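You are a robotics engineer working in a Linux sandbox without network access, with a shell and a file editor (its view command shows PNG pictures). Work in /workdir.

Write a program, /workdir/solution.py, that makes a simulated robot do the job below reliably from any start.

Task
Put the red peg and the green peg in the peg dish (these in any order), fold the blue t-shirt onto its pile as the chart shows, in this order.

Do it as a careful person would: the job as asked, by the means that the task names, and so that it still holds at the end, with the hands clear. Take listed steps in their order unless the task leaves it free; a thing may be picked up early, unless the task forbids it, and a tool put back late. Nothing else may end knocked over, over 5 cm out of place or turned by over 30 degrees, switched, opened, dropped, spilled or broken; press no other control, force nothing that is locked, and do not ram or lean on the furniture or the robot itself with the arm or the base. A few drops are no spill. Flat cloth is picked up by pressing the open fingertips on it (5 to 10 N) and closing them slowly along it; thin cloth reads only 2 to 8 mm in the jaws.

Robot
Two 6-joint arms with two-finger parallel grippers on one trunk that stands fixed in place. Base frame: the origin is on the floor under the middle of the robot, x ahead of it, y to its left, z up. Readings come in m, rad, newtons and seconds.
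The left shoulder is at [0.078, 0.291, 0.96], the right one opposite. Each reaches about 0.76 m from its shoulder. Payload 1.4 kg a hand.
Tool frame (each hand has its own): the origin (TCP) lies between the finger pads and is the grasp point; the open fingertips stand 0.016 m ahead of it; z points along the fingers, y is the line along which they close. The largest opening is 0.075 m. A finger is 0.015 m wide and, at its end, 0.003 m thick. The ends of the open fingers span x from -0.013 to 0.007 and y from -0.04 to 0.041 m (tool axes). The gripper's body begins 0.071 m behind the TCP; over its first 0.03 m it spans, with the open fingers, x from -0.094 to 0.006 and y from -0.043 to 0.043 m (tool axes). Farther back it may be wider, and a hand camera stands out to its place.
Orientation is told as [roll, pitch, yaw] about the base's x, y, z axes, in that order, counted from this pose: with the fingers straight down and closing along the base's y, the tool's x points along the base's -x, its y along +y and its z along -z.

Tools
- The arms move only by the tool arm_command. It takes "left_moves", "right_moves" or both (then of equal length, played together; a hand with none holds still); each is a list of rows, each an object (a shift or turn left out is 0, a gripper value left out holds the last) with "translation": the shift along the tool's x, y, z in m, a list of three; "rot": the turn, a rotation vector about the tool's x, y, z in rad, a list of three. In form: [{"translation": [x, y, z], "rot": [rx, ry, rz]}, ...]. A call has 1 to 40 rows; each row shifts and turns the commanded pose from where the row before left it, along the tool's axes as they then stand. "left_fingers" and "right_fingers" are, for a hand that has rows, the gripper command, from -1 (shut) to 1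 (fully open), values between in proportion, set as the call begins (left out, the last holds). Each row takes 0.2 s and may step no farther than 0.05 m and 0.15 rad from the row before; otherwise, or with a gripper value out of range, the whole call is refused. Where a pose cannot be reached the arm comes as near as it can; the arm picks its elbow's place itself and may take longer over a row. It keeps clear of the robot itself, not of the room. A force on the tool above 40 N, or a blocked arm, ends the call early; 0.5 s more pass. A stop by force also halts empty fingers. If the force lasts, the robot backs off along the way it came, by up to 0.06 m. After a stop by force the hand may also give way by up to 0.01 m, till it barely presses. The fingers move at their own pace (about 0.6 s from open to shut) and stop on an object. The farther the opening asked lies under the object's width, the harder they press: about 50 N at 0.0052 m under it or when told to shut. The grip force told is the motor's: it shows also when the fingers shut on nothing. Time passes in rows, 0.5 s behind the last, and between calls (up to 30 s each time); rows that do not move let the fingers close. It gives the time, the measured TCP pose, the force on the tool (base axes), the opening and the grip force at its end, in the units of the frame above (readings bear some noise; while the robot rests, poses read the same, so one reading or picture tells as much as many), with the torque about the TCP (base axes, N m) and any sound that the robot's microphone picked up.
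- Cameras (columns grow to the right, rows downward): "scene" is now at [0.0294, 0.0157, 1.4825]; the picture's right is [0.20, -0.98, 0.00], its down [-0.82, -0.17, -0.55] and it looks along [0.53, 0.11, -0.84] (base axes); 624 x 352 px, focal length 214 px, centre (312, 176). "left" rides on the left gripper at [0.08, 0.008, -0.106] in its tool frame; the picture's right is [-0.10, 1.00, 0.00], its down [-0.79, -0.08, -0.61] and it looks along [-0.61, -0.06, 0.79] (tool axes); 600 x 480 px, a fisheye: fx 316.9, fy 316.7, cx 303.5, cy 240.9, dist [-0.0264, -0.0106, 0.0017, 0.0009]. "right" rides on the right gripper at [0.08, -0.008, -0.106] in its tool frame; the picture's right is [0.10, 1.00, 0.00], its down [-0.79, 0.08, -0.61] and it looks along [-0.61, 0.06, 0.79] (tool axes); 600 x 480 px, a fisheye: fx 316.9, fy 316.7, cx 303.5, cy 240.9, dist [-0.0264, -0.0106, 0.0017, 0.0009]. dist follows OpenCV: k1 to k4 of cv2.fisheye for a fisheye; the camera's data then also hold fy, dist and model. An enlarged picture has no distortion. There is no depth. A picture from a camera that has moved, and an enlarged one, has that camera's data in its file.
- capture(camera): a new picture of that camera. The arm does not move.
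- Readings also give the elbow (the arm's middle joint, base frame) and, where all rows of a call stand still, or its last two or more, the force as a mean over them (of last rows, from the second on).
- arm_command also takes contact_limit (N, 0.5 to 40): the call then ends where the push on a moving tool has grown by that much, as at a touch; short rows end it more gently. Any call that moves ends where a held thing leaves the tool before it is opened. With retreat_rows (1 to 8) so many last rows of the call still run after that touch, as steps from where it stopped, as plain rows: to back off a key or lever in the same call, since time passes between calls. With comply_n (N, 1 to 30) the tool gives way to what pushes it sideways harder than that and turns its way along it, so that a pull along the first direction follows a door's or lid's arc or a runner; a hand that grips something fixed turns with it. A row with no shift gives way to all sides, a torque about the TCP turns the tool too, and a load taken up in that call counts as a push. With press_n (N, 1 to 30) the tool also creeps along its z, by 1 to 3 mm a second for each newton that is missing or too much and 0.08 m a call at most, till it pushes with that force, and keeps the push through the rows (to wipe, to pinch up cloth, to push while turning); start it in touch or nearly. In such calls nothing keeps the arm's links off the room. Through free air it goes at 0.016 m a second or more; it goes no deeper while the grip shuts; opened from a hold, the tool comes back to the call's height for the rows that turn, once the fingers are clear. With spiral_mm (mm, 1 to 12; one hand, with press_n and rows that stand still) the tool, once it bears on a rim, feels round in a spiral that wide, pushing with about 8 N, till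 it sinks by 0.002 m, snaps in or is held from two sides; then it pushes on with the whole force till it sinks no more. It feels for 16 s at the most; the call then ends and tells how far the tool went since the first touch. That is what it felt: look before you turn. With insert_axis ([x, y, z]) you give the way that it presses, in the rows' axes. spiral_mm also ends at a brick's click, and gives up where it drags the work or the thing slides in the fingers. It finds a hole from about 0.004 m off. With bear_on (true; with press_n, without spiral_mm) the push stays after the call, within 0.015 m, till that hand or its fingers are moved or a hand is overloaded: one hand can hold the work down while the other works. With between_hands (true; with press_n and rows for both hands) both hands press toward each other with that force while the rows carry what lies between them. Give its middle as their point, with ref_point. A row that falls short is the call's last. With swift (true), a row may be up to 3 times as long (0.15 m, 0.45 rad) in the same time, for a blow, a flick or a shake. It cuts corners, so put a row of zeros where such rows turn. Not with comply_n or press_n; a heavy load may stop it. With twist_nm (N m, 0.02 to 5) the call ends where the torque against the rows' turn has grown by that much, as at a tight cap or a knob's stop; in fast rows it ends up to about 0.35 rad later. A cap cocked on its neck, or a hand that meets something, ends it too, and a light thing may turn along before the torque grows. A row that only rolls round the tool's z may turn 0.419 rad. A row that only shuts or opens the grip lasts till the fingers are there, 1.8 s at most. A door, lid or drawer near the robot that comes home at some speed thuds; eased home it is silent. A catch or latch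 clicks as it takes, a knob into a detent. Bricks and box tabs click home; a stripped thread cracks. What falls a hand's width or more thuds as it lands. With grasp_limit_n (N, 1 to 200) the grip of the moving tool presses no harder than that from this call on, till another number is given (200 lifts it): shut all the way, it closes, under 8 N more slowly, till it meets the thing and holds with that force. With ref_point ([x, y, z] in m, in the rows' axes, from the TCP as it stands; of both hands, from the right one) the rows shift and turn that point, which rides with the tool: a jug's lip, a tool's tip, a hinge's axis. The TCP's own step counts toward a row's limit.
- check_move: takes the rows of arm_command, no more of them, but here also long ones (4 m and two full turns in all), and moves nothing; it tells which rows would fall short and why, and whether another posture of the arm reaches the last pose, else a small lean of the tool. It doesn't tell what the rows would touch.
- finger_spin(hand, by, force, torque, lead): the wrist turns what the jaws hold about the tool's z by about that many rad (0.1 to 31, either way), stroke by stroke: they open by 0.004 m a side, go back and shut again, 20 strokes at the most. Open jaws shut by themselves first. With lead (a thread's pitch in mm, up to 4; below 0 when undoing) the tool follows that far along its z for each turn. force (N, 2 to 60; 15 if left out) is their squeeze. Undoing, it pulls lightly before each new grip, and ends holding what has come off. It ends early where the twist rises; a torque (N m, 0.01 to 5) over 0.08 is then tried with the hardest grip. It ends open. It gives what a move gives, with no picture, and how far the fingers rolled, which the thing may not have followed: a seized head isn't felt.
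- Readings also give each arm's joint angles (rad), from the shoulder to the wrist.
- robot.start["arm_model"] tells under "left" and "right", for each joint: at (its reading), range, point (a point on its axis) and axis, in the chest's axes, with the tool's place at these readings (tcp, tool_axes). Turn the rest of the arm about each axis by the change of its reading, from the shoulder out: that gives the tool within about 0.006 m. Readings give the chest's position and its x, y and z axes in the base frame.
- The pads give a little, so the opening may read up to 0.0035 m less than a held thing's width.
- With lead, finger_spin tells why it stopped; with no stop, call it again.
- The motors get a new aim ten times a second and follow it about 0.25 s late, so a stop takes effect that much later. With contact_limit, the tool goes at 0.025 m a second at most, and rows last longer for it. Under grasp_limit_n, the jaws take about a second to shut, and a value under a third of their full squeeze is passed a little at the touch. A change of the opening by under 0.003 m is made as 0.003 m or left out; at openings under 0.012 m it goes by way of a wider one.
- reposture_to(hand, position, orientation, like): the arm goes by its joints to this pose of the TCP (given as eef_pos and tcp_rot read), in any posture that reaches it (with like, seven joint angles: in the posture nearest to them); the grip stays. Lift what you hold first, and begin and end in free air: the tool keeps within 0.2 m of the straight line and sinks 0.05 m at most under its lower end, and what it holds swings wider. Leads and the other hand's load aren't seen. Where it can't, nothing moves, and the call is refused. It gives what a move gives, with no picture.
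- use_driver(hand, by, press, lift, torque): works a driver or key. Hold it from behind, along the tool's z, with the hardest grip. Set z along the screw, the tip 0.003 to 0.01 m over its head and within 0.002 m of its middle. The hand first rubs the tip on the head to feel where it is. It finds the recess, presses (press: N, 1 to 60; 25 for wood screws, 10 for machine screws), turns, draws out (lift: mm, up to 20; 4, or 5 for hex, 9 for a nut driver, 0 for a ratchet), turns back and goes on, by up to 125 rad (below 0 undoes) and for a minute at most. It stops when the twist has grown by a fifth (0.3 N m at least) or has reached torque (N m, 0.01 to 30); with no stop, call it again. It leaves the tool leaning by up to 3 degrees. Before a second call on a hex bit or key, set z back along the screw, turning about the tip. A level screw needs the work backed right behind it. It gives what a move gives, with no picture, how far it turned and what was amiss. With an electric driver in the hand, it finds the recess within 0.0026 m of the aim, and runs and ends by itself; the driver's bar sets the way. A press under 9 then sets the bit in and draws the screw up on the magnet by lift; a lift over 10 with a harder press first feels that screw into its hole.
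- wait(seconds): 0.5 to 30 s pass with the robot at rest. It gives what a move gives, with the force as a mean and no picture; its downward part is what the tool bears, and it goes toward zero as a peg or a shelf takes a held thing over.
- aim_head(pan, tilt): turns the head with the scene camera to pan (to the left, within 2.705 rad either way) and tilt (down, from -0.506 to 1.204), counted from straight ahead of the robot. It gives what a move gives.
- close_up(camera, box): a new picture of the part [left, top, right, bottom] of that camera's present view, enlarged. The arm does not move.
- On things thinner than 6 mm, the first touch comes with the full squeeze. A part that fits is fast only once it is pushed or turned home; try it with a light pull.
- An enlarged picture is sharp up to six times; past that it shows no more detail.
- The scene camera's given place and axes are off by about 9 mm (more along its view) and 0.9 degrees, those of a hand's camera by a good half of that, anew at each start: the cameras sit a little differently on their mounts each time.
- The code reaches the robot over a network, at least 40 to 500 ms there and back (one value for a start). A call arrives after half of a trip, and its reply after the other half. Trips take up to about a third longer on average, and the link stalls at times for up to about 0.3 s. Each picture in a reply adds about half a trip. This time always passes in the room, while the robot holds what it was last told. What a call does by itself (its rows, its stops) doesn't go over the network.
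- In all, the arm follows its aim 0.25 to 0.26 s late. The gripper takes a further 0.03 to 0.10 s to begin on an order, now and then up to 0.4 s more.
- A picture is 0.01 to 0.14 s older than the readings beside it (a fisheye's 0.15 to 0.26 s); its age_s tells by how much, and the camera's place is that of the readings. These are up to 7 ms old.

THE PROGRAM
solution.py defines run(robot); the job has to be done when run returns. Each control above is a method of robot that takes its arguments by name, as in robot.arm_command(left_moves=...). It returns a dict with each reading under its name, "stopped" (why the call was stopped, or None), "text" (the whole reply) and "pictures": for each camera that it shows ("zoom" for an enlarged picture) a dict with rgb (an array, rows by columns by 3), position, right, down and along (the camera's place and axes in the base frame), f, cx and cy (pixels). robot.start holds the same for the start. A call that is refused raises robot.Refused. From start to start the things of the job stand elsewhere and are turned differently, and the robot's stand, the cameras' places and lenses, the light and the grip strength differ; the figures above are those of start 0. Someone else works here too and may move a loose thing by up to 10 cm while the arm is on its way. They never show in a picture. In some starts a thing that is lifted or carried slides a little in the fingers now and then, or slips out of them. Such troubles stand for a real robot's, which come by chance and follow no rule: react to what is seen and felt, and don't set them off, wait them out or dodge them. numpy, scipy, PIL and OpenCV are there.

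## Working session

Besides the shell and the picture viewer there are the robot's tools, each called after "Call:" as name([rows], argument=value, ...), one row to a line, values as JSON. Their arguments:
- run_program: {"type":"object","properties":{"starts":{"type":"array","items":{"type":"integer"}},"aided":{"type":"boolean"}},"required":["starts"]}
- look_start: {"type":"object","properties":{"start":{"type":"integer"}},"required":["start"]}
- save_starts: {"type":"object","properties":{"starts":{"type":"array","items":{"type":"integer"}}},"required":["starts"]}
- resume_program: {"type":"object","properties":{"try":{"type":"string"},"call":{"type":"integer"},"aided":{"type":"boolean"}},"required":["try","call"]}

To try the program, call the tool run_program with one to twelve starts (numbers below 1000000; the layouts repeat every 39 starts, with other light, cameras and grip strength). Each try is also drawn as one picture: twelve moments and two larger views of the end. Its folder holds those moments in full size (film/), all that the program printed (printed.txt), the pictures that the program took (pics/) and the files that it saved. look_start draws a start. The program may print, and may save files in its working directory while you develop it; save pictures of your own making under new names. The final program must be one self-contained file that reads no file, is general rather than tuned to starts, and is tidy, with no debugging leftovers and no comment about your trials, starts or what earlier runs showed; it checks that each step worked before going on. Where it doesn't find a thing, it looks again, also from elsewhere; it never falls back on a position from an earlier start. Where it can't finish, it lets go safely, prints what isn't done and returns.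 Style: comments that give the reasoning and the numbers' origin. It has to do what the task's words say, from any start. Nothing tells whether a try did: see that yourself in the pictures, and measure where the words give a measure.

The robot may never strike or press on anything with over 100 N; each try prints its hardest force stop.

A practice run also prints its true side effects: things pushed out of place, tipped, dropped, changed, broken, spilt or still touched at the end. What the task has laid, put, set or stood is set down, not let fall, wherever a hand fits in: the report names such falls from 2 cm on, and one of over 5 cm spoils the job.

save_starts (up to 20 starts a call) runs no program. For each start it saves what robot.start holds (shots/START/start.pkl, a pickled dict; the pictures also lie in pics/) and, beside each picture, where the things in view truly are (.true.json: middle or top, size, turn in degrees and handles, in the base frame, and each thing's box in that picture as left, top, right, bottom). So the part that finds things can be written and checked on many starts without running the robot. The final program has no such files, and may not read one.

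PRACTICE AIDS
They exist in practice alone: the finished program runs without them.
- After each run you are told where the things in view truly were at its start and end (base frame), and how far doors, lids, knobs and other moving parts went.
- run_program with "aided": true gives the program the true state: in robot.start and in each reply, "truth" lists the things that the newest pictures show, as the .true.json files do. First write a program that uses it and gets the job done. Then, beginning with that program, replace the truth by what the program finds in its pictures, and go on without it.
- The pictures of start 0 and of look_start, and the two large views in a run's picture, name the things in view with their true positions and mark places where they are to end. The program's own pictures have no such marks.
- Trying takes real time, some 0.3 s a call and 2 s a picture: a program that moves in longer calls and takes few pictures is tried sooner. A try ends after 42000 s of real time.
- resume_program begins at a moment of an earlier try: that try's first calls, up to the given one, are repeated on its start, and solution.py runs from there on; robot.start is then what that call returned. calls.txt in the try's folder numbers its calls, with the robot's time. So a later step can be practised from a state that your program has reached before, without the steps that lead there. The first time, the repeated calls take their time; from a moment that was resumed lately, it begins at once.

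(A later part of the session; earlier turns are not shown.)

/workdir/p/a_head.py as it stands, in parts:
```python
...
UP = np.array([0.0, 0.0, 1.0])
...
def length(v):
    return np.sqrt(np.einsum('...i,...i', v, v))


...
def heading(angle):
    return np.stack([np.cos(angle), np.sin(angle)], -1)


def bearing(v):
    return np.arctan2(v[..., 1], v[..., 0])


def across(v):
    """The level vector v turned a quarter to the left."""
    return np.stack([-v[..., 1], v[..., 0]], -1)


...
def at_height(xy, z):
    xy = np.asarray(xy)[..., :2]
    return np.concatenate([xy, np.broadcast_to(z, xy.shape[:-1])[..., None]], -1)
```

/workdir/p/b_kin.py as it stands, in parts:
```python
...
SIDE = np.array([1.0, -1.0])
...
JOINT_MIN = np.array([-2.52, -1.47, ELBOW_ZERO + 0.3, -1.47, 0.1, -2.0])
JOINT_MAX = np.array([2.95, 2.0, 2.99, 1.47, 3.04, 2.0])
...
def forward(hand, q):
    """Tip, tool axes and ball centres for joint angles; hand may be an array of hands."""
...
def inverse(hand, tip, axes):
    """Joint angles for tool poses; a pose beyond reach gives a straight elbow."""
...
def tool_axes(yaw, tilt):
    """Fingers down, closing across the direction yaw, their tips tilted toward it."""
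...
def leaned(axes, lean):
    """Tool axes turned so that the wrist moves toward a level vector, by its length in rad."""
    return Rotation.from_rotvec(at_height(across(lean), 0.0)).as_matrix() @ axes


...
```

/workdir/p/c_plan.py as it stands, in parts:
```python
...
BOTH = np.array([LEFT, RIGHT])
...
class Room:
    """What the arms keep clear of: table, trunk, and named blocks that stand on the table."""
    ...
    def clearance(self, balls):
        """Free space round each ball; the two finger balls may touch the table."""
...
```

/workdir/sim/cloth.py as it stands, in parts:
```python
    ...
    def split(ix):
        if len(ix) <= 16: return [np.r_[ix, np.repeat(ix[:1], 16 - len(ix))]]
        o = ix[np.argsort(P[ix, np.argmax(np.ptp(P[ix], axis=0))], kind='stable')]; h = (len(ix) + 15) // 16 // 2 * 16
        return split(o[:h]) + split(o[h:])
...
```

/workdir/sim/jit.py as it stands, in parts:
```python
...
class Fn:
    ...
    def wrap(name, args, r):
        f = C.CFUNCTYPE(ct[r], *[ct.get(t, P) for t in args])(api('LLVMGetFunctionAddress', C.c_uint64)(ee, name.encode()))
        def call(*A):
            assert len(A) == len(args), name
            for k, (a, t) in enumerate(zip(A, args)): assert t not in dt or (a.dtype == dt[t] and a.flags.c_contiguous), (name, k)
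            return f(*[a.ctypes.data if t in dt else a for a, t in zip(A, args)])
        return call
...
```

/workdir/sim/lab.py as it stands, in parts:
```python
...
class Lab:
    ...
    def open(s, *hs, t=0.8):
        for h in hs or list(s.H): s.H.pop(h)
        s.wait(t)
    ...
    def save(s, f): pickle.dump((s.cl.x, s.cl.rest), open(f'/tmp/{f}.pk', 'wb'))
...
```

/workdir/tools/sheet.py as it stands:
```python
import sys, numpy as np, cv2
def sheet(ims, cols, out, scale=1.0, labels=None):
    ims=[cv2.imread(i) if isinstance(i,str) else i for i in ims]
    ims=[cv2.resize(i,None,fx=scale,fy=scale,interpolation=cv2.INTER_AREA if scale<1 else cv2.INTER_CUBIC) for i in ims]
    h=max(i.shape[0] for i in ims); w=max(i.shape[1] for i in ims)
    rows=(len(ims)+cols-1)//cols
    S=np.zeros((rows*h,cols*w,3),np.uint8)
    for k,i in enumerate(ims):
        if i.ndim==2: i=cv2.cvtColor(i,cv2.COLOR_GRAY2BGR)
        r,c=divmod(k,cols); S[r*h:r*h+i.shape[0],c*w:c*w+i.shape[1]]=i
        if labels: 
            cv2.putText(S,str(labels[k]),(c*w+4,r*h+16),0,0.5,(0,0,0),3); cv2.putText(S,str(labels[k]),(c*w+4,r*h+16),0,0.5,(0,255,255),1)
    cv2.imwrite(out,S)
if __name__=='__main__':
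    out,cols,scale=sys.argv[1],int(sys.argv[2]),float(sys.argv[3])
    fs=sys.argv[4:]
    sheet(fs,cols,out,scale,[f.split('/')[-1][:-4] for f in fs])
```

```bash
cd /workdir; ls runs/031_start64 runs/031_start64/pics | head -80; grep -v "lag mm" runs/031_start64/log.txt | cut -c1-330 | tail -150
```

```text
runs/031_start64:
calls.txt
film
film.png
log.txt
pics
printed.txt
solution.py

runs/031_start64/pics:
157_left.json
157_left.png
158_right.json
158_right.png
160_scene.json
160_scene.png
161_zoom.json
161_zoom.png
162_zoom.json
162_zoom.png
163_zoom.json
163_zoom.png
164_zoom.json
164_zoom.png
166_left.json
166_left.png
167_right.json
167_right.png
173_left.json
173_left.png
174_right.json
174_right.png
177_zoom.json
177_zoom.png
178_left.json
178_left.png
179_right.json
179_right.png
182_left.json
182_left.png
183_right.json
183_right.png
185_zoom.json
185_zoom.png
186_zoom.json
186_zoom.png
193_zoom.json
193_zoom.png
196_left.json
196_left.png
197_right.json
197_right.png
199_right.json
199_right.png
200_left.json
200_left.png
204_right.json
204_right.png
205_left.json
205_left.png
208_zoom.json
208_zoom.png
209_left.json
209_left.png
210_right.json
210_right.png
212_zoom.json
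212_zoom.png
213_left.json
213_left.png
214_right.json
214_right.png
218_left.json
218_left.png
219_right.json
219_right.png
221_zoom.json
221_zoom.png
223_left.json
223_left.png
   # mount 0 [1.876 2.219 4.455]
   # shift [-0.002 -0.01 ] misfit 0.0221
   # hover 0 [ 0.295 -0.217] closing 56.0342 tilt 0.45
 11 t=None cpu 0.3 real 3 capture camera=right
   # mount 1 [1.049 2.12  2.087]
   # shift [-0.012 -0.006] misfit 0.0259
   # hover 1 [ 0.435 -0.227] closing 124.7891 tilt 0.0
   # press fault 0.0078
 12 t=219.0 cpu 0.4 real 28 arm_command left_moves=9 right_moves=9
      l p=[ 0.294 -0.218  0.766] F=[-0.4, 1.6, 5.4] w=0.0398
      r p=[ 0.427 -0.235  0.759] F=[-1.8, 0.8, 3.5] w=0.0403
 13 t=220.2 cpu 0.0 real 18 arm_command right_moves=1
      r p=[ 0.427 -0.236  0.759] F=[-5.0, -0.4, 4.1] w=0.0403
 14 t=221.4 cpu 0.0 real 19 arm_command right_moves=1
      r p=[ 0.428 -0.236  0.759] F=[-2.1, -0.1, 2.2] w=0.0403
 15 t=223.0 cpu 0.0 real 24 arm_command left_moves=3 left_fingers=-1.0 right_moves=3 right_fingers=-1.0
      l p=[ 0.296 -0.214  0.765] F=[0.7, -1.0, 8.0] w=0.0038
      r p=[ 0.426 -0.234  0.759] F=[-1.2, 0.3, 3.9] w=0.0027
 16 t=None cpu 0.0 real 9 capture camera=left
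 17 t=None cpu 0.0 real 12 capture camera=right
   # lead fault 0.007
 18 t=229.4 cpu 1.2 real 81 arm_command left_moves=15 right_moves=15
      l p=[0.316 0.091 0.786] F=[-1.0, -0.2, 0.6] w=0.0038
      r p=[0.447 0.097 0.797] F=[-1.2, -0.4, 1.3] w=0.0025
 19 t=None cpu 0.0 real 8 close_up camera=scene box=[174, 128, 394, 252]
   # TRUE folded {'own_corners': [[0.441, 0.099, 0.795], [0.328, 0.08, 0.785], [0.424, 0.083, 0.747], [0.33, 0.06, 0.755]], 'neck': [0.393, 0.163, 0.742], 'lies_open': 0.28, 'top_z': 0.798, 'size': None, 'centre': [0.371, 0.046, 0.756], 'yaw': None} tips [0.323 0.087 0.773] [0.449 0.099 0.781]
 20 t=None cpu 0.0 real 10 capture camera=left
 21 t=None cpu 0.0 real 11 capture camera=right
 22 t=232.8 cpu 0.0 real 24 arm_command left_moves=3 left_fingers=-0.2 right_moves=3 right_fingers=-0.2
      l p=[0.315 0.092 0.785] F=[-0.6, 0.1, 0.6] w=0.0299
      r p=[0.451 0.099 0.793] F=[-2.9, -2.5, 0.6] w=0.0295
   # lead fault 0.0026
 23 t=234.8 cpu 0.1 real 26 arm_command left_moves=5 right_moves=5
      l p=[0.321 0.148 0.839] F=[1.2, -0.9, -2.7] w=0.0299
      r p=[0.458 0.15  0.853] F=[5.6, 4.2, 0.6] w=0.0295
 24 t=None cpu 0.0 real 8 capture camera=left
 25 t=None cpu 0.0 real 3 capture camera=right
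   # transit fault 0.0009
 26 t=239.4 cpu 0.0 real 6 arm_command left_moves=11 right_moves=11 swift=True
      l p=[0.159 0.469 1.038] F=[0.4, 1.0, -0.1] w=0.0299
      r p=[ 0.158 -0.472  1.05 ] F=[1.9, -0.8, 2.2] w=0.0295
 27 t=None cpu 0.0 real 2 close_up camera=scene box=[187, 128, 447, 270]
   # TRUE seen {'own_corners': [[0.465, 0.124, 0.776], [0.33, 0.131, 0.763], [0.424, 0.083, 0.747], [0.331, 0.057, 0.757]], 'neck': [0.393, 0.163, 0.742], 'lies_open': 0.28, 'top_z': 0.79, 'size': None, 'centre': [0.372, 0.047, 0.755], 'yaw': None} tips [0.161 0.472 1.023] [ 0.16  -0.475  1.034]
   # box [0.385 0.07 ] -96.8731 size 0.2084 0.2218 fill 0.9828 widths [0.17  0.214 0.208 0.21  0.206]
 28 t=None cpu 0.4 real 3 close_up camera=scene box=[347, 125, 496, 256]
   # pile [ 0.491 -0.398] 5.7176 misfit 0.0068
   # drag goal [ 0.381 -0.218] 22.9063 cost 0.1216 -> 0.0121
   # drag hand 1 cost 0.0046
   # transit fault 0.0
 29 t=244.1 cpu 0.9 real 5 arm_command right_moves=6 right_fingers=1.0 swift=True
      r p=[ 0.489 -0.404  0.857] F=[-6.6, 1.7, -1.5] w=0.0751
   # press fault 0.0005
 30 t=246.7 cpu 0.0 real 6 arm_command right_moves=7
      r p=[ 0.488 -0.402  0.792] F=[-3.9, 1.9, 10.8] w=0.0749
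 31 t=250.0 cpu 0.0 real 12 arm_command right_moves=12
      r p=[ 0.377 -0.2    0.793] F=[4.5, -1.9, 7.9] w=0.0747
   # drag short [-0.    -0.022 -0.001]
   # lead fault 0.0005
 32 t=251.4 cpu 0.0 real 5 arm_command right_moves=2
      r p=[ 0.385 -0.2    0.851] F=[2.5, 1.5, 0.1] w=0.0751
   # transit fault 0.0
 33 t=253.7 cpu 0.1 real 5 arm_command right_moves=6 swift=True
      r p=[ 0.164 -0.474  1.045] F=[1.7, 0.8, -0.3] w=0.0751
 34 t=None cpu 0.0 real 2 close_up camera=scene box=[290, 145, 450, 296]
   # pile [ 0.382 -0.204] 22.9063 misfit 0.0049
   # drag goal [ 0.382 -0.224] 22.9063 cost 0.0127 -> 0.0119
   # pair gap 0.029 cost 1.4225
   # transit fault 0.0005
 35 t=258.3 cpu 1.2 real 9 arm_command left_moves=10 left_fingers=0.07 right_moves=10 right_fingers=0.07 swift=True
      l p=[ 0.425 -0.106  0.842] F=[-5.2, 5.6, -0.9] w=0.0398
      r p=[ 0.486 -0.24   0.84 ] F=[-5.0, 0.0, -0.5] w=0.04
 36 t=None cpu 0.0 real 3 capture camera=left
   # mount 0 [2.33  1.881 4.015]
   # shift [-0.015 -0.001] misfit 0.0742
   # hover 0 [ 0.432 -0.105] closing 53.1912 tilt 0.4778
 37 t=None cpu 0.2 real 5 capture camera=right
   # mount 1 [0.659 2.438 1.561]
   # shift [-0.016 -0.003] misfit 0.053
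   # hover 1 [ 0.488 -0.237] closing -15.5637 tilt 0.0
   # pair gap 0.0198 cost 2.2363
   # transit fault 0.0026
 38 t=263.5 cpu 0.8 real 9 arm_command right_moves=10 right_fingers=0.65 left_moves=10 left_fingers=0.65 swift=True
      l p=[0.467 0.139 0.845] F=[-5.3, 3.5, -0.7] w=0.0617
      r p=[0.316 0.157 0.848] F=[-1.2, -2.4, 0.4] w=0.0619
 39 t=None cpu 0.0 real 3 capture camera=right
   # mount 1 [1.603 2.504 0.492]
   # shift [-0.002 -0.005] misfit 0.0218
   # hover 1 [0.326 0.16 ] closing 110.9563 tilt 0.45
 40 t=None cpu 0.2 real 4 capture camera=left
   # mount 0 [2.08  1.254 3.293]
   # shift [-0.02  -0.015] misfit 0.0889
   # hover 0 [0.465 0.137] closing 42.2013 tilt 0.225
   # press fault 0.0071
 41 t=268.1 cpu 0.3 real 99 arm_command right_moves=9 left_moves=9
      l p=[0.445 0.132 0.763] F=[3.2, -0.9, 5.5] w=0.0617
      r p=[0.317 0.145 0.768] F=[-2.0, -1.5, 10.2] w=0.0619
 42 t=269.2 cpu 0.0 real 54 arm_command left_moves=1
      l p=[0.446 0.134 0.762] F=[-3.1, 1.1, 7.1] w=0.0617
 43 t=271.4 cpu 0.0 real 101 arm_command right_moves=3 right_fingers=-1.0 left_moves=3 left_fingers=-1.0
      l p=[0.438 0.129 0.763] F=[-3.1, 0.1, 8.6] w=0.0074
      r p=[0.322 0.132 0.768] F=[0.1, -3.7, 9.9] w=0.0065
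 44 t=None cpu 0.0 real 20 capture camera=right
 45 t=None cpu 0.0 real 24 capture camera=left
   # fold reads 0.0074 0.0065 points {1: array([0.332, 0.139]), 0: array([0.459, 0.141])}
   # hung 0.1564 ends {np.int64(0): array([ 0.391, -0.124]), np.int64(1): array([ 0.423, -0.249])}
   # lead fault 0.0034
 46 t=277.1 cpu 0.2 real 244 arm_command left_moves=17 right_moves=17
      l p=[ 0.248 -0.198  1.007] F=[-2.6, 3.7, -4.5] w=0.007
      r p=[ 0.251 -0.301  1.   ] F=[-1.2, 4.5, 0.7] w=0.0063
 47 t=None cpu 0.0 real 23 close_up camera=scene box=[297, 151, 517, 275]
   # TRUE package hung {'own_corners': [[0.255, -0.196, 1.008], [0.252, -0.3, 0.988], [0.256, -0.222, 0.95], [0.245, -0.289, 0.905]], 'neck': [0.238, -0.25, 0.987], 'lies_open': 0.11, 'top_z': 1.017, 'size': None, 'centre': [0.254, -0.257, 0.915], 'yaw': None} tips [ 0.248 -0.207  0.994] [ 0.26  -0.302  0.986]
 48 t=None cpu 0.0 real 34 capture camera=left
 49 t=None cpu 0.0 real 27 capture camera=right
   # lead fault 0.0015
 50 t=283.0 cpu 0.3 real 111 arm_command left_moves=13 right_moves=13
      l p=[ 0.401 -0.134  0.84 ] F=[-0.1, -2.4, 0.9] w=0.007
      r p=[ 0.411 -0.242  0.825] F=[-2.9, 3.6, 3.8] w=0.0063
 51 t=None cpu 0.0 real 10 close_up camera=scene box=[259, 118, 479, 242]
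   # TRUE package laid {'own_corners': [[0.401, -0.134, 0.844], [0.414, -0.237, 0.816], [0.395, -0.16, 0.79], [0.347, -0.225, 0.808]], 'neck': [0.402, -0.178, 0.823], 'lies_open': 0.15, 'top_z': 0.855, 'size': None, 'centre': [0.366, -0.209, 0.804], 'yaw': None} tips [ 0.407 -0.142  0.827] [ 0.416 -0.237  0.811]
 52 t=None cpu 0.0 real 15 capture camera=left
 53 t=None cpu 0.0 real 19 capture camera=right
 54 t=286.5 cpu 0.0 real 36 arm_command left_moves=3 left_fingers=-0.2 right_moves=3 right_fingers=-0.2
      l p=[ 0.4   -0.125  0.833] F=[-1.3, 0.6, 0.3] w=0.0301
      r p=[ 0.42  -0.246  0.825] F=[-2.0, 1.0, 1.2] w=0.0304
   # lead fault 0.0006
 55 t=288.5 cpu 0.0 real 30 arm_command left_moves=5 right_moves=5
      l p=[ 0.456 -0.102  0.883] F=[-1.4, -1.3, -1.5] w=0.0301
      r p=[ 0.474 -0.23   0.884] F=[0.0, -1.1, -2.3] w=0.0302
 56 t=None cpu 0.0 real 10 capture camera=left
 57 t=None cpu 0.0 real 7 capture camera=right
   # transit fault 0.0
 58 t=292.9 cpu 0.1 real 10 arm_command left_moves=10 right_moves=10 swift=True
      l p=[0.162 0.472 1.043] F=[2.1, 1.5, 1.9] w=0.0301
      r p=[ 0.165 -0.468  1.048] F=[1.4, 1.0, 0.7] w=0.0302
 59 t=None cpu 0.0 real 2 close_up camera=scene box=[322, 166, 423, 259]
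   # TRUE ON PILE {'own_corners': [[0.442, -0.12, 0.825], [0.429, -0.239, 0.804], [0.395, -0.157, 0.794], [0.346, -0.225, 0.807]], 'neck': [0.413, -0.167, 0.832], 'lies_open': 0.18, 'top_z': 0.846, 'size': None, 'centre': [0.367, -0.207, 0.805], 'yaw': None} tips [0.164 0.475 1.028] [ 0.166 -0.471  1.032]
   # pile was [ 0.382 -0.204] 22.9063
   # TRUE [('peg di', [0.43, 0.431, 0.755], -90.0), ('folded', [0.373, -0.206, 0.771], -68.0), ('folded', [0.384, -0.208, 0.75], -69.0)]
   # TRUTH {'name': 'blue t-shirt', 'centre': [0.367, -0.207, 0.805], 'corners': [[0.402, -0.104, 0.815], [0.248, -0.247, 0.812], [0.309, -0.289, 0.806], [0.456, -0.159, 0.81]], 'top_z': 0.846, 'own_corners': [[0.442, -0.12, 0.825], [0.429, -0.239, 0.804], [0.395, -0.157, 0.794], [0.346, -0.225, 0.807]], 'lies_open': 0.18, 'neck
   # transit fault 0.0014
 60 t=296.7 cpu 0.1 real 5 arm_command left_moves=9 left_fingers=1.0 right_moves=9 right_fingers=1.0 swift=True
      l p=[ 0.284 -0.024  0.891] F=[0.2, -0.7, 1.6] w=0.0751
      r p=[ 0.277 -0.384  0.885] F=[-1.1, 2.6, 0.2] w=0.0745
 61 t=None cpu 0.0 real 2 capture camera=left
 62 t=None cpu 0.0 real 3 capture camera=right
   # transit fault 0.0012
 63 t=300.9 cpu 0.1 real 5 arm_command left_moves=9 right_moves=9 swift=True
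      l p=[0.16  0.471 1.044] F=[-1.0, -2.1, -4.3] w=0.0751
      r p=[ 0.162 -0.471  1.045] F=[1.4, -1.5, 1.5] w=0.0745
   # ALL DONE
```

View /workdir/runs/031_start64/film.png

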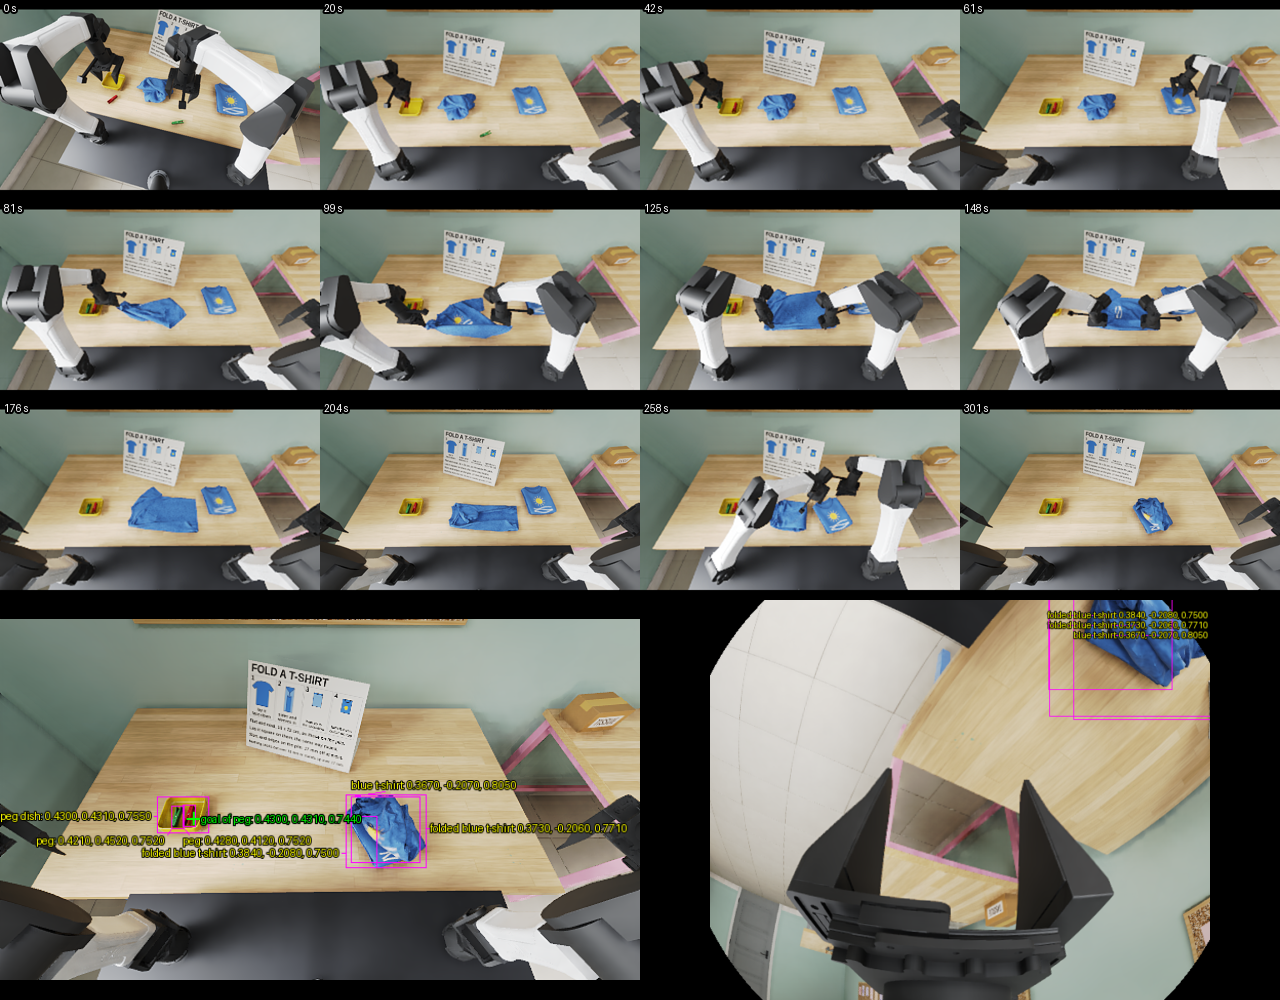

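```bash
cd /workdir; P=runs/031_start64/pics; ls $P | grep png | tail -8; python tools/sheet.py view/a.png 3 0.7 $P/164_zoom.png $P/177_zoom.png $P/185_zoom.png $P/208_zoom.png $P/212_zoom.png $P/221_zoom.png; python tools/sheet.py view/b.png 4 0.55 $P/178_left.png $P/179_right.png $P/182_left.png $P/183_right.png $P/200_left.png $P/199_right.png $P/205_left.png $P/204_right.png $P/209_left.png $P/210_right.png $P/213_left.png $P/214_right.png $P/218_left.png $P/219_right.png $P/223_left.png $P/224_right.png; grep "TRUTH" runs/031_start64/log.txt
```

```text
212_zoom.png
213_left.png
214_right.png
218_left.png
219_right.png
221_zoom.png
223_left.png
224_right.png
   # TRUTH {'name': 'blue t-shirt', 'centre': [0.367, -0.207, 0.805], 'corners': [[0.402, -0.104, 0.815], [0.248, -0.247, 0.812], [0.309, -0.289, 0.806], [0.456, -0.159, 0.81]], 'top_z': 0.846, 'own_corners': [[0.442, -0.12, 0.825], [0.429, -0.239, 0.804], [0.395, -0.157, 0.794], [0.346, -0.225, 0.807]], 'lies_open': 0.18, 'neck': [0.413, -0.167, 0.832]}
```

View /workdir/view/a.png

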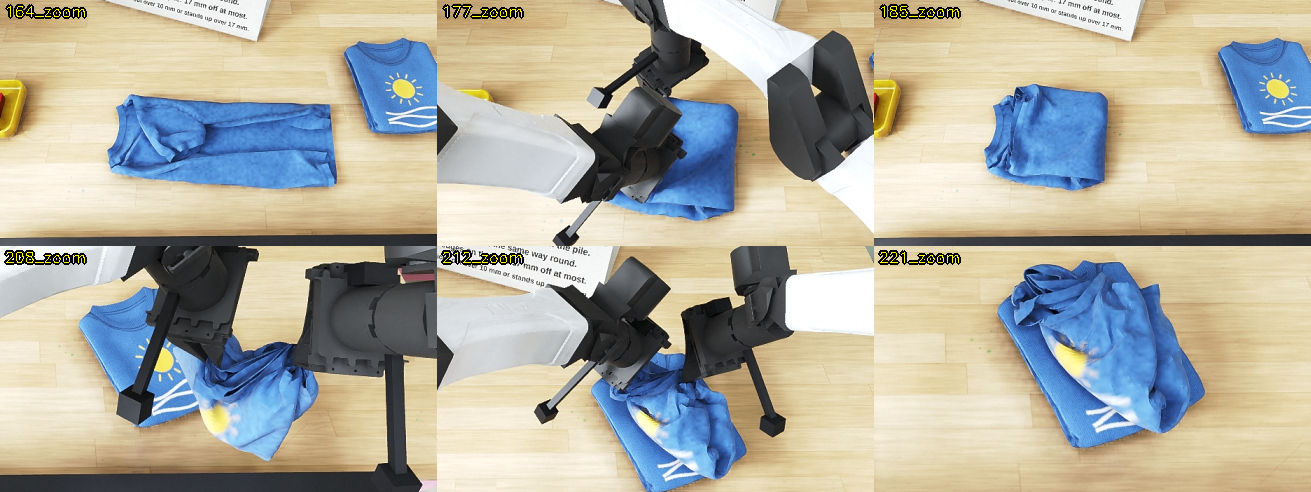

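View /workdir/view/b.png

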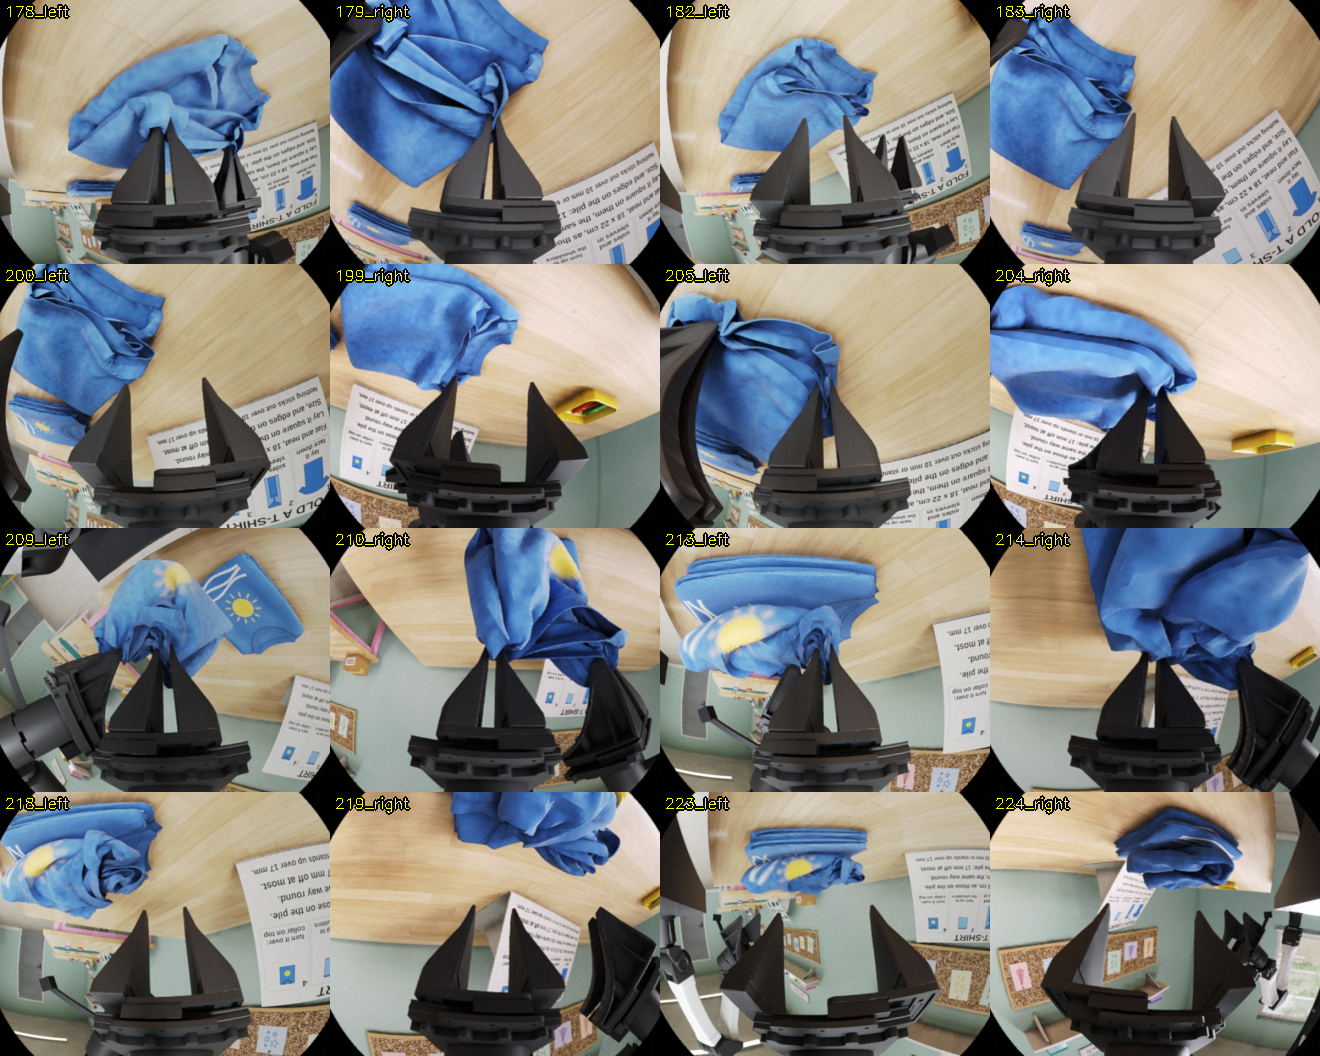

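```bash
cd /workdir; python - <<'E'
from PIL import Image
ims=[]
for s in (43,50,53,64):
    im=Image.open(f'runs/030_start{s}/film.png'); print(im.size)
    ims.append(im.crop((300,760,560,900)).resize((650,350),Image.LANCZOS))
o=Image.new('RGB',(1300,700))
for k,i in enumerate(ims): o.paste(i,((k%2)*650,(k//2)*350))
o.save('view/a.png')
E
ls view | head -50; for s in 43 50 53 64; do grep -E "hover|fold reads|package|ON PILE|pile was" runs/030_start$s/log.txt | tail -7 | cut -c1-330; echo; done
```

```text
(1280, 1000)
(1280, 1000)
(1280, 1000)
(1280, 1000)
a.png
b.png
real_cloth.png
s10.png
s13.png
s24.png
s30.png
s5.png
s8.png
s9.png
t0.png
t1.png
t2.png
   # hover 0 [0.304 0.034] closing -78.7127 tilt 0.3
   # hover 1 [0.464 0.036] closing 129.9352 tilt 0.3
   # fold reads 0.0049 0.0032
   # TRUE package hung {'own_corners': [[0.547, -0.274, 0.87], [0.497, -0.425, 0.902], [0.52, -0.314, 0.872], [0.527, -0.371, 0.907]], 'neck': [0.548, -0.299, 0.788], 'lies_open': 0.1, 'top_z': 1.053, 'size': None, 'centre': [0.544, -0.323, 0.942], 'yaw': None} tips [ 0.553 -0.263  1.024] [ 0.542 -0.393  1.029]
   # TRUE package laid {'own_corners': [[0.445, -0.263, 0.793], [0.364, -0.399, 0.754], [0.439, -0.322, 0.789], [0.414, -0.364, 0.802]], 'neck': [0.526, -0.3, 0.791], 'lies_open': 0.29, 'top_z': 0.839, 'size': None, 'centre': [0.385, -0.313, 0.801], 'yaw': None} tips [ 0.329 -0.245  0.811] [ 0.31  -0.374  0.806]
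   # TRUE ON PILE {'own_corners': [[0.448, -0.264, 0.789], [0.367, -0.4, 0.753], [0.441, -0.322, 0.785], [0.418, -0.366, 0.798]], 'neck': [0.527, -0.3, 0.783], 'lies_open': 0.31, 'top_z': 0.839, 'size': None, 'centre': [0.386, -0.313, 0.798], 'yaw': None} tips [0.16  0.472 1.024] [ 0.163 -0.473  1.024]
   # pile was [ 0.407 -0.311] -6.1458

   # hover 0 [ 0.297 -0.01 ] closing 150.3898 tilt 0.15
   # hover 1 [0.466 0.014] closing 41.5278 tilt 0.225
   # fold reads 0.0046 0.0032
   # TRUE package hung {'own_corners': [[0.52, -0.247, 0.85], [0.5, -0.411, 0.845], [0.514, -0.308, 0.844], [0.551, -0.288, 0.843]], 'neck': [0.563, -0.287, 0.801], 'lies_open': 0.11, 'top_z': 1.032, 'size': None, 'centre': [0.532, -0.298, 0.919], 'yaw': None} tips [ 0.507 -0.235  1.017] [ 0.534 -0.387  1.021]
   # TRUE package laid {'own_corners': [[0.454, -0.244, 0.791], [0.467, -0.422, 0.759], [0.48, -0.321, 0.783], [0.497, -0.315, 0.788]], 'neck': [0.513, -0.312, 0.757], 'lies_open': 0.32, 'top_z': 0.827, 'size': None, 'centre': [0.41, -0.324, 0.791], 'yaw': None} tips [ 0.307 -0.273  0.805] [ 0.317 -0.43   0.804]
   # TRUE ON PILE {'own_corners': [[0.455, -0.243, 0.79], [0.466, -0.421, 0.757], [0.48, -0.321, 0.783], [0.499, -0.314, 0.787]], 'neck': [0.513, -0.31, 0.754], 'lies_open': 0.33, 'top_z': 0.821, 'size': None, 'centre': [0.41, -0.323, 0.791], 'yaw': None} tips [0.162 0.476 1.025] [ 0.162 -0.474  1.023]
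   # pile was [ 0.404 -0.327] 9.7877

   # hover 1 [0.288 0.039] closing 38.0655 tilt 0.225
   # hover 0 [0.449 0.008] closing 133.8313 tilt 0.375
   # fold reads 0.0044 0.004
   # TRUE package hung {'own_corners': [[0.445, -0.099, 0.841], [0.456, -0.294, 0.824], [0.497, -0.191, 0.824], [0.482, -0.19, 0.882]], 'neck': [0.532, -0.146, 0.807], 'lies_open': 0.14, 'top_z': 1.022, 'size': None, 'centre': [0.489, -0.194, 0.914], 'yaw': None} tips [ 0.483 -0.131  1.011] [ 0.488 -0.274  1.003]
   # TRUE package laid {'own_corners': [[0.421, -0.121, 0.759], [0.437, -0.315, 0.767], [0.468, -0.211, 0.787], [0.403, -0.183, 0.791]], 'neck': [0.49, -0.15, 0.769], 'lies_open': 0.32, 'top_z': 0.83, 'size': None, 'centre': [0.373, -0.202, 0.792], 'yaw': None} tips [ 0.295 -0.142  0.819] [ 0.297 -0.282  0.804]
   # TRUE ON PILE {'own_corners': [[0.421, -0.121, 0.759], [0.437, -0.315, 0.767], [0.47, -0.211, 0.785], [0.404, -0.182, 0.791]], 'neck': [0.491, -0.15, 0.769], 'lies_open': 0.34, 'top_z': 0.828, 'size': None, 'centre': [0.374, -0.202, 0.791], 'yaw': None} tips [0.162 0.476 1.02 ] [ 0.162 -0.473  1.021]
   # pile was [ 0.407 -0.209] 2.9345

   # hover 1 [0.293 0.002] closing 50.9734 tilt 0.0
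   # hover 0 [ 0.454 -0.008] closing 140.1911 tilt 0.375
   # fold reads 0.0052 0.0061
   # TRUE package hung {'own_corners': [[0.503, -0.092, 0.836], [0.487, -0.283, 0.833], [0.528, -0.147, 0.874], [0.505, -0.214, 0.879]], 'neck': [0.554, -0.171, 0.814], 'lies_open': 0.1, 'top_z': 1.029, 'size': None, 'centre': [0.519, -0.192, 0.923], 'yaw': None} tips [ 0.508 -0.13   1.013] [ 0.515 -0.269  1.005]
   # TRUE package laid {'own_corners': [[0.45, -0.117, 0.762], [0.452, -0.319, 0.761], [0.463, -0.189, 0.796], [0.438, -0.218, 0.788]], 'neck': [0.509, -0.188, 0.783], 'lies_open': 0.31, 'top_z': 0.832, 'size': None, 'centre': [0.392, -0.213, 0.796], 'yaw': None} tips [ 0.312 -0.155  0.819] [ 0.313 -0.297  0.804]
   # TRUE ON PILE {'own_corners': [[0.449, -0.116, 0.762], [0.452, -0.318, 0.76], [0.465, -0.189, 0.794], [0.439, -0.218, 0.787]], 'neck': [0.511, -0.188, 0.783], 'lies_open': 0.32, 'top_z': 0.827, 'size': None, 'centre': [0.392, -0.212, 0.794], 'yaw': None} tips [0.16  0.475 1.025] [ 0.162 -0.474  1.025]
   # pile was [ 0.406 -0.215] 5.8414
```

View /workdir/view/a.png

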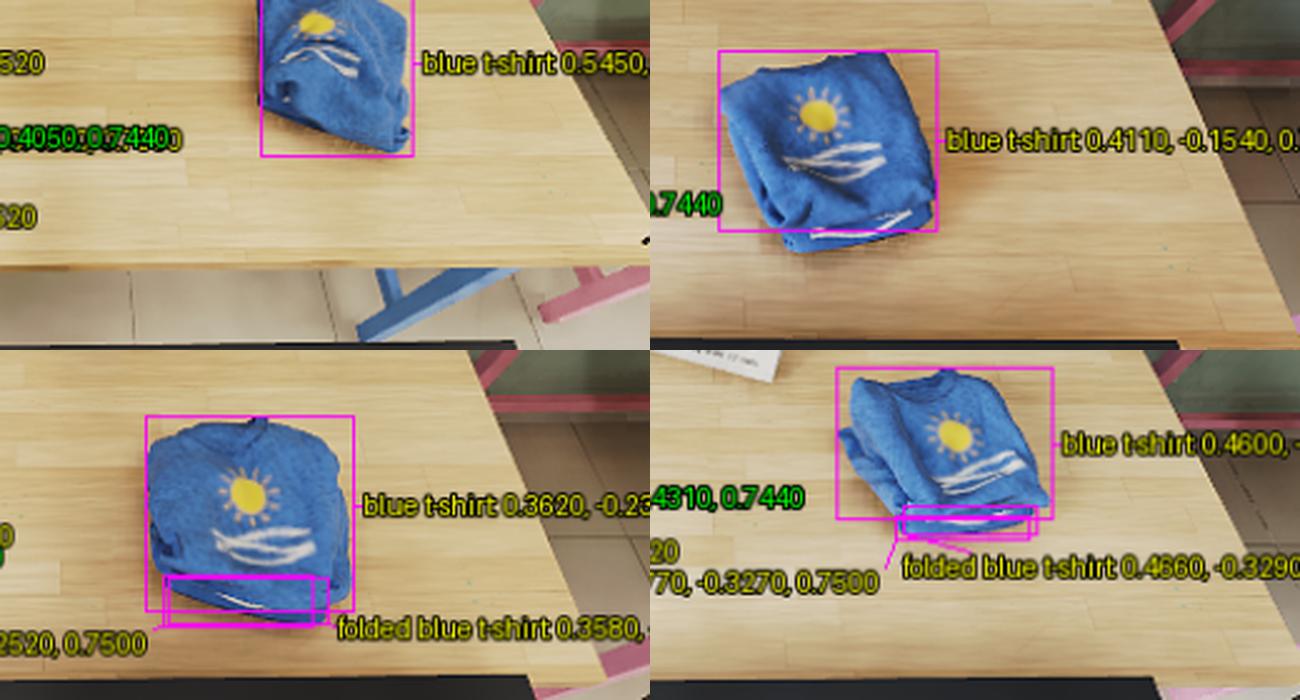

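```bash
cd /workdir; cat > /tmp/flipk.py <<'E'
import sys; sys.path.insert(0,'/workdir/tools'); import prog, numpy as np
G={}; prog.use(G,'d'); globals().update({k:v for k,v in G.items() if not k.startswith('__')}); G['note']=lambda *a:None
np.set_printoptions(precision=2,suppress=True,linewidth=200)
def rot(v): return Rotation.from_rotvec(v).as_matrix()
def path_of(start, down, pile, angle, opt, h=0.165, half=0.075):
    collar=heading(angle); yaw=wrap(angle-bearing(down)); near=pile-0.12*collar
    # middle, z, yaw share, flip, tilt
    K=np.array([[*start,0.745,0,0,0],[*(start+0.03*down),0.82,0.1,0.3,0.1],[*(start+0.1*down),0.9,0.4,0.7,0.4],[*(0.5*(start+0.1*down+near)),0.98,0.75,1.2,0.9],
       [*near,0.782+h+0.03,1,1.57,1.45],[*(near+0.025*collar),0.782+h-0.012,1,1.75,1.57],[*(near+0.55*h*collar),0.782+0.68*h,1,2.2,1.7],[*(near+0.88*h*collar),0.782+0.3*h,1,2.7,1.9],[*(near+(h+0.01)*collar),0.782+0.015,1,np.pi,2.0]])
    f=np.linspace(0,len(K)-1,3*len(K)-2); K=np.stack([np.interp(f,np.arange(len(K)),c) for c in K.T],-1)
    P,A={}, {}
    for hand in BOTH:
        d=at_height(down,0.); l=at_height(across(down),0.)
        R0=tool_axes(bearing(down)+np.pi*opt[hand],0.0)
        A[hand]=np.array([rot(k[3]*yaw*UP)@rot(k[4]*l)@rot(-SIDE[hand]*k[5]*d)@R0 for k in K])
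        P[hand]=np.array([k[:3]+SIDE[hand]*half*rot(k[3]*yaw*UP)@l for k in K])
    return P,A
if __name__=='__main__':
  for name,start,down,pile,angle in (('hemR',np.array([0.385,0.13]),heading(-1.65),np.array([0.39,-0.17]),0.0),('hemL',np.array([0.385,-0.03]),heading(1.65),np.array([0.39,-0.2]),0.0)):
    for o in (0,1):
        P,A=path_of(start,down,pile,angle,(o,o))
        for hand in BOTH:
            q=np.unwrap(inverse(hand,P[hand],A[hand]),axis=0)
            print(name,'hand',hand,'opt',o,'z end',A[hand][-1][:,2]); print(q[::3].T[3:]); print(' clear',Room().clearance(forward(hand,q)[2]).min(-1)[::3])
E
python /tmp/flipk.py
```

```text
hemR hand 0 opt 0 z end [ 0.   -0.91 -0.42]
[[ 0.84  1.78  2.26  2.6   4.75  4.58  4.73  5.2   5.72]
 [ 1.57  1.74  1.48  0.64  0.62  0.75  0.8   0.84  0.72]
 [-1.14 -0.85 -0.34  0.02  3.14  3.32  3.69  3.97  4.16]]
 clear [0.04 0.1  0.11 0.12 0.03 0.02 0.04 0.03 0.05]
hemR hand 1 opt 0 z end [-0.    0.91 -0.42]
[[ 0.88  0.46  0.28  1.52  1.88  1.76  1.61  1.01  1.09]
 [ 1.57  1.44  0.88  0.36  0.62  0.51  0.36  0.38  0.53]
 [ 2.66  2.41  1.74  0.36 -0.    0.18  0.83  1.98  2.48]]
 clear [0.04 0.08 0.11 0.11 0.06 0.06 0.06 0.03 0.05]
hemR hand 0 opt 1 z end [ 0.   -0.91 -0.42]
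[[ 0.75  1.42  2.37  2.76 -1.13 -1.32 -1.18 -0.72 -0.21]
 [ 1.57  1.77  1.52  0.64  0.62  0.72  0.72  0.74  0.64]
 [ 1.81  2.15  2.76  3.16  6.28  6.46  6.82  7.05  7.19]]
 clear [0.04 0.12 0.13 0.14 0.09 0.06 0.08 0.07 0.05]
hemR hand 1 opt 1 z end [-0.    0.91 -0.42]
[[ 1.41  0.67  0.34  1.72  2.17  2.05  1.89  1.15  1.3 ]
 [ 1.57  1.48  0.98  0.33  0.62  0.48  0.29  0.34  0.49]
 [-0.41 -0.6  -1.16 -2.7  -3.14 -2.96 -2.26 -0.98 -0.56]]
 clear [0.03 0.07 0.1  0.12 0.09 0.08 0.08 0.07 0.05]
hemL hand 0 opt 0 z end [-0.   -0.91 -0.42]
[[ 0.63  0.38  0.59 -0.04 -1.47 -1.63 -1.49 -1.05 -0.56]
 [ 1.57  1.38  0.79  0.28  0.69  0.82  0.87  0.9   0.76]
 [ 2.52  2.22  1.3   1.9   3.14  3.32  3.7   4.    4.21]]
 clear [0.04 0.08 0.11 0.11 0.03 0.02 0.04 0.03 0.05]
hemL hand 1 opt 0 z end [ 0.    0.91 -0.42]
[[ 1.09  1.78  2.24  2.69  1.93  1.81  1.69  1.2   1.24]
 [ 1.57  1.7   1.39  0.89  0.71  0.61  0.45  0.44  0.57]
 [-0.97 -0.71 -0.25 -0.11 -0.    0.18  0.78  1.82  2.36]]
 clear [0.04 0.09 0.1  0.14 0.06 0.06 0.06 0.03 0.05]
hemL hand 0 opt 1 z end [-0.   -0.91 -0.42]
[[ 0.86  0.52  0.6   0.08 -1.1  -1.27 -1.14 -0.71 -0.22]
 [ 1.57  1.44  0.84  0.33  0.69  0.78  0.78  0.79  0.68]
 [-0.51 -0.74 -1.52 -1.04 -0.    0.18  0.55  0.8   0.97]]
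 clear [0.04 0.07 0.1  0.12 0.09 0.06 0.08 0.07 0.05]
hemL hand 1 opt 1 z end [ 0.    0.91 -0.42]
[[0.89 1.83 2.34 2.64 2.2  2.09 1.98 1.36 1.46]
 [1.57 1.73 1.41 0.91 0.71 0.58 0.37 0.38 0.53]
 [2.01 2.32 2.87 3.03 3.14 3.32 3.96 5.13 5.62]]
 clear [0.04 0.11 0.11 0.17 0.09 0.08 0.08 0.07 0.05]
```

```bash
cd /workdir; cat > /tmp/flipk2.py <<'E'
exec(open('/tmp/flipk.py').read().split("if __name__")[0])
rng=np.random.default_rng(0)
D=Rotation.from_rotvec(rng.normal(size=(20000,3))*0.45); Dm=D.as_matrix(); Dv=D.as_rotvec()
def best(hand,tip,R,w=np.array([0.4,1,1])):
    A=R@Dm; q=inverse(hand,tip,A); ok=(np.minimum(q-JOINT_MIN,JOINT_MAX-q).min(-1)>0)
    ok&=Room().clearance(forward(hand,q)[2]).min(-1)>0.01
    c=np.where(ok,length(Dv*w),9); k=np.argmin(c); return c[k],Dv[k],q[k]
for pile in ([0.38,-0.17],[0.36,-0.08]):
 for angle in (0.2,0,-0.3,-0.6):
  for g in (0.6,1.0,1.4):
    s=f'pile {pile} angle {angle} g {g}:'
    for hand in BOTH:
        collar=heading(angle); tip=at_height(np.array(pile)+0.065*collar+SIDE[hand]*0.065*across(collar),0.797)
        out=angle+SIDE[hand]*g     # inner finger points outward
        R=leaned(tool_axes(out+np.pi/2,0.0),1.0*heading(out))   # camera at out-90
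        c,dv,q=best(hand,tip,R); s+=f'  h{hand} cost {c:.2f} dv {dv} q {q[3:]}'
    print(s)
E
python /tmp/flipk2.py; python - <<'E'
import sys; sys.path.insert(0,'/workdir/tools'); import prog, numpy as np
G={}; prog.use(G,'d'); print(G['tool_axes'](0.0,0.0))
E
```

```text
pile [0.38, -0.17] angle 0.2 g 0.6:  h0 cost 0.46 dv [-0.53  0.34 -0.23] q [-0.76  0.11 -1.98]  h1 cost 0.26 dv [ 0.61 -0.06 -0.08] q [ 1.43  1.3  -1.09]
pile [0.38, -0.17] angle 0.2 g 1.0:  h0 cost 0.21 dv [-0.47  0.08 -0.03] q [-0.92  0.23 -2.  ]  h1 cost 0.21 dv [ 0.44 -0.1  -0.05] q [ 1.43  1.08 -0.79]
pile [0.38, -0.17] angle 0.2 g 1.4:  h0 cost 0.09 dv [-0.19  0.04 -0.01] q [-0.83  0.79 -1.99]  h1 cost 0.09 dv [ 0.18 -0.05  0.02] q [ 1.43  0.82 -0.55]
pile [0.38, -0.17] angle 0 g 0.6:  h0 cost 0.64 dv [-0.5   0.59 -0.17] q [-0.94  0.13 -1.94]  h1 cost 0.22 dv [ 0.53 -0.07 -0.02] q [ 1.44  1.22 -0.92]
pile [0.38, -0.17] angle 0 g 1.0:  h0 cost 0.33 dv [-0.49  0.23 -0.13] q [-0.85  0.2  -1.95]  h1 cost 0.16 dv [ 0.28 -0.1  -0.05] q [ 1.43  0.93 -0.75]
pile [0.38, -0.17] angle 0 g 1.4:  h0 cost 0.15 dv [-0.36  0.04 -0.02] q [-0.86  0.47 -2.  ]  h1 cost 0.02 dv [-0.05 -0.01 -0.  ] q [ 1.45  0.62 -0.63]
pile [0.38, -0.17] angle -0.3 g 0.6:  h0 cost 0.84 dv [ 0.96 -0.02  0.74] q [1.02 1.33 1.93]  h1 cost 0.15 dv [ 0.36 -0.   -0.06] q [ 1.47  1.08 -0.85]
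pile [0.38, -0.17] angle -0.3 g 1.0:  h0 cost 0.53 dv [-0.55  0.4  -0.27] q [-0.66  0.1  -1.89]  h1 cost 0.04 dv [0.05 0.   0.04] q [ 1.47  0.76 -0.66]
pile [0.38, -0.17] angle -0.3 g 1.4:  h0 cost 0.23 dv [-0.49  0.12 -0.04] q [-0.75  0.19 -1.99]  h1 cost 0.02 dv [-0.05 -0.01 -0.  ] q [ 0.88  0.54 -0.3 ]
pile [0.38, -0.17] angle -0.6 g 0.6:  h0 cost 0.66 dv [ 1.2  -0.01  0.45] q [1.01 1.52 1.95]  h1 cost 0.05 dv [ 0.04 -0.04 -0.02] q [ 1.46  0.78 -0.83]
pile [0.38, -0.17] angle -0.6 g 1.0:  h0 cost 0.82 dv [-0.56  0.63 -0.47] q [-0.3   0.12 -1.96]  h1 cost 0.02 dv [-0.05 -0.01 -0.  ] q [ 1.07  0.59 -0.51]
pile [0.38, -0.17] angle -0.6 g 1.4:  h0 cost 0.43 dv [-0.53  0.31 -0.21] q [-0.59  0.13 -1.91]  h1 cost 0.02 dv [-0.05 -0.01 -0.  ] q [0.26 0.53 0.12]
pile [0.36, -0.08] angle 0.2 g 0.6:  h0 cost 0.48 dv [-0.12  0.17  0.44] q [1.39 0.51 1.96]  h1 cost 0.25 dv [ 0.6  -0.03 -0.06] q [ 1.46  1.26 -0.88]
pile [0.36, -0.08] angle 0.2 g 1.0:  h0 cost 0.28 dv [-0.54  0.17 -0.06] q [-1.47  0.13 -1.79]  h1 cost 0.16 dv [ 0.34 -0.08 -0.01] q [ 1.44  0.97 -0.61]
pile [0.36, -0.08] angle 0.2 g 1.4:  h0 cost 0.15 dv [-0.35  0.05 -0.01] q [-1.28  0.54 -1.96]  h1 cost 0.02 dv [-0.05 -0.01 -0.  ] q [ 1.43  0.59 -0.53]
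pile [0.36, -0.08] angle 0 g 0.6:  h0 cost 0.47 dv [0.01 0.27 0.39] q [1.42 0.59 2.  ]  h1 cost 0.19 dv [ 0.43 -0.07 -0.04] q [ 1.46  1.1  -0.79]
pile [0.36, -0.08] angle 0 g 1.0:  h0 cost 0.43 dv [-0.53  0.31 -0.21] q [-1.08  0.13 -1.92]  h1 cost 0.08 dv [ 0.14 -0.05 -0.  ] q [ 1.43  0.79 -0.6 ]
pile [0.36, -0.08] angle 0 g 1.4:  h0 cost 0.21 dv [-0.47  0.08 -0.03] q [-1.3   0.3  -1.89]  h1 cost 0.02 dv [-0.05 -0.01 -0.  ] q [ 0.99  0.54 -0.3 ]
pile [0.36, -0.08] angle -0.3 g 0.6:  h0 cost 0.50 dv [0.49 0.18 0.43] q [1.38 0.99 1.97]  h1 cost 0.09 dv [ 0.18 -0.05  0.02] q [ 1.43  0.86 -0.68]
pile [0.36, -0.08] angle -0.3 g 1.0:  h0 cost 0.58 dv [-0.03  0.26  0.51] q [1.4  0.51 2.  ]  h1 cost 0.02 dv [-0.05 -0.01 -0.  ] q [ 1.18  0.58 -0.51]
pile [0.36, -0.08] angle -0.3 g 1.4:  h0 cost 0.33 dv [-0.49  0.23 -0.13] q [-0.96  0.18 -2.  ]  h1 cost 0.02 dv [-0.05 -0.01 -0.  ] q [0.33 0.53 0.14]
pile [0.36, -0.08] angle -0.6 g 0.6:  h0 cost 0.42 dv [0.88 0.   0.23] q [1.37 1.42 2.  ]  h1 cost 0.02 dv [-0.05 -0.01 -0.  ] q [ 1.28  0.63 -0.66]
pile [0.36, -0.08] angle -0.6 g 1.0:  h0 cost 0.60 dv [0.47 0.17 0.54] q [1.37 0.94 2.  ]  h1 cost 0.02 dv [-0.05 -0.01 -0.  ] q [ 0.55  0.53 -0.1 ]
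pile [0.36, -0.08] angle -0.6 g 1.4:  h0 cost 0.53 dv [-0.55  0.4  -0.27] q [-0.88  0.1  -1.89]  h1 cost 0.02 dv [-0.05 -0.01 -0.  ] q [-0.34  0.61  0.59]
[[-1.  0.  0.]
 [ 0.  1.  0.]
 [ 0.  0. -1.]]
```

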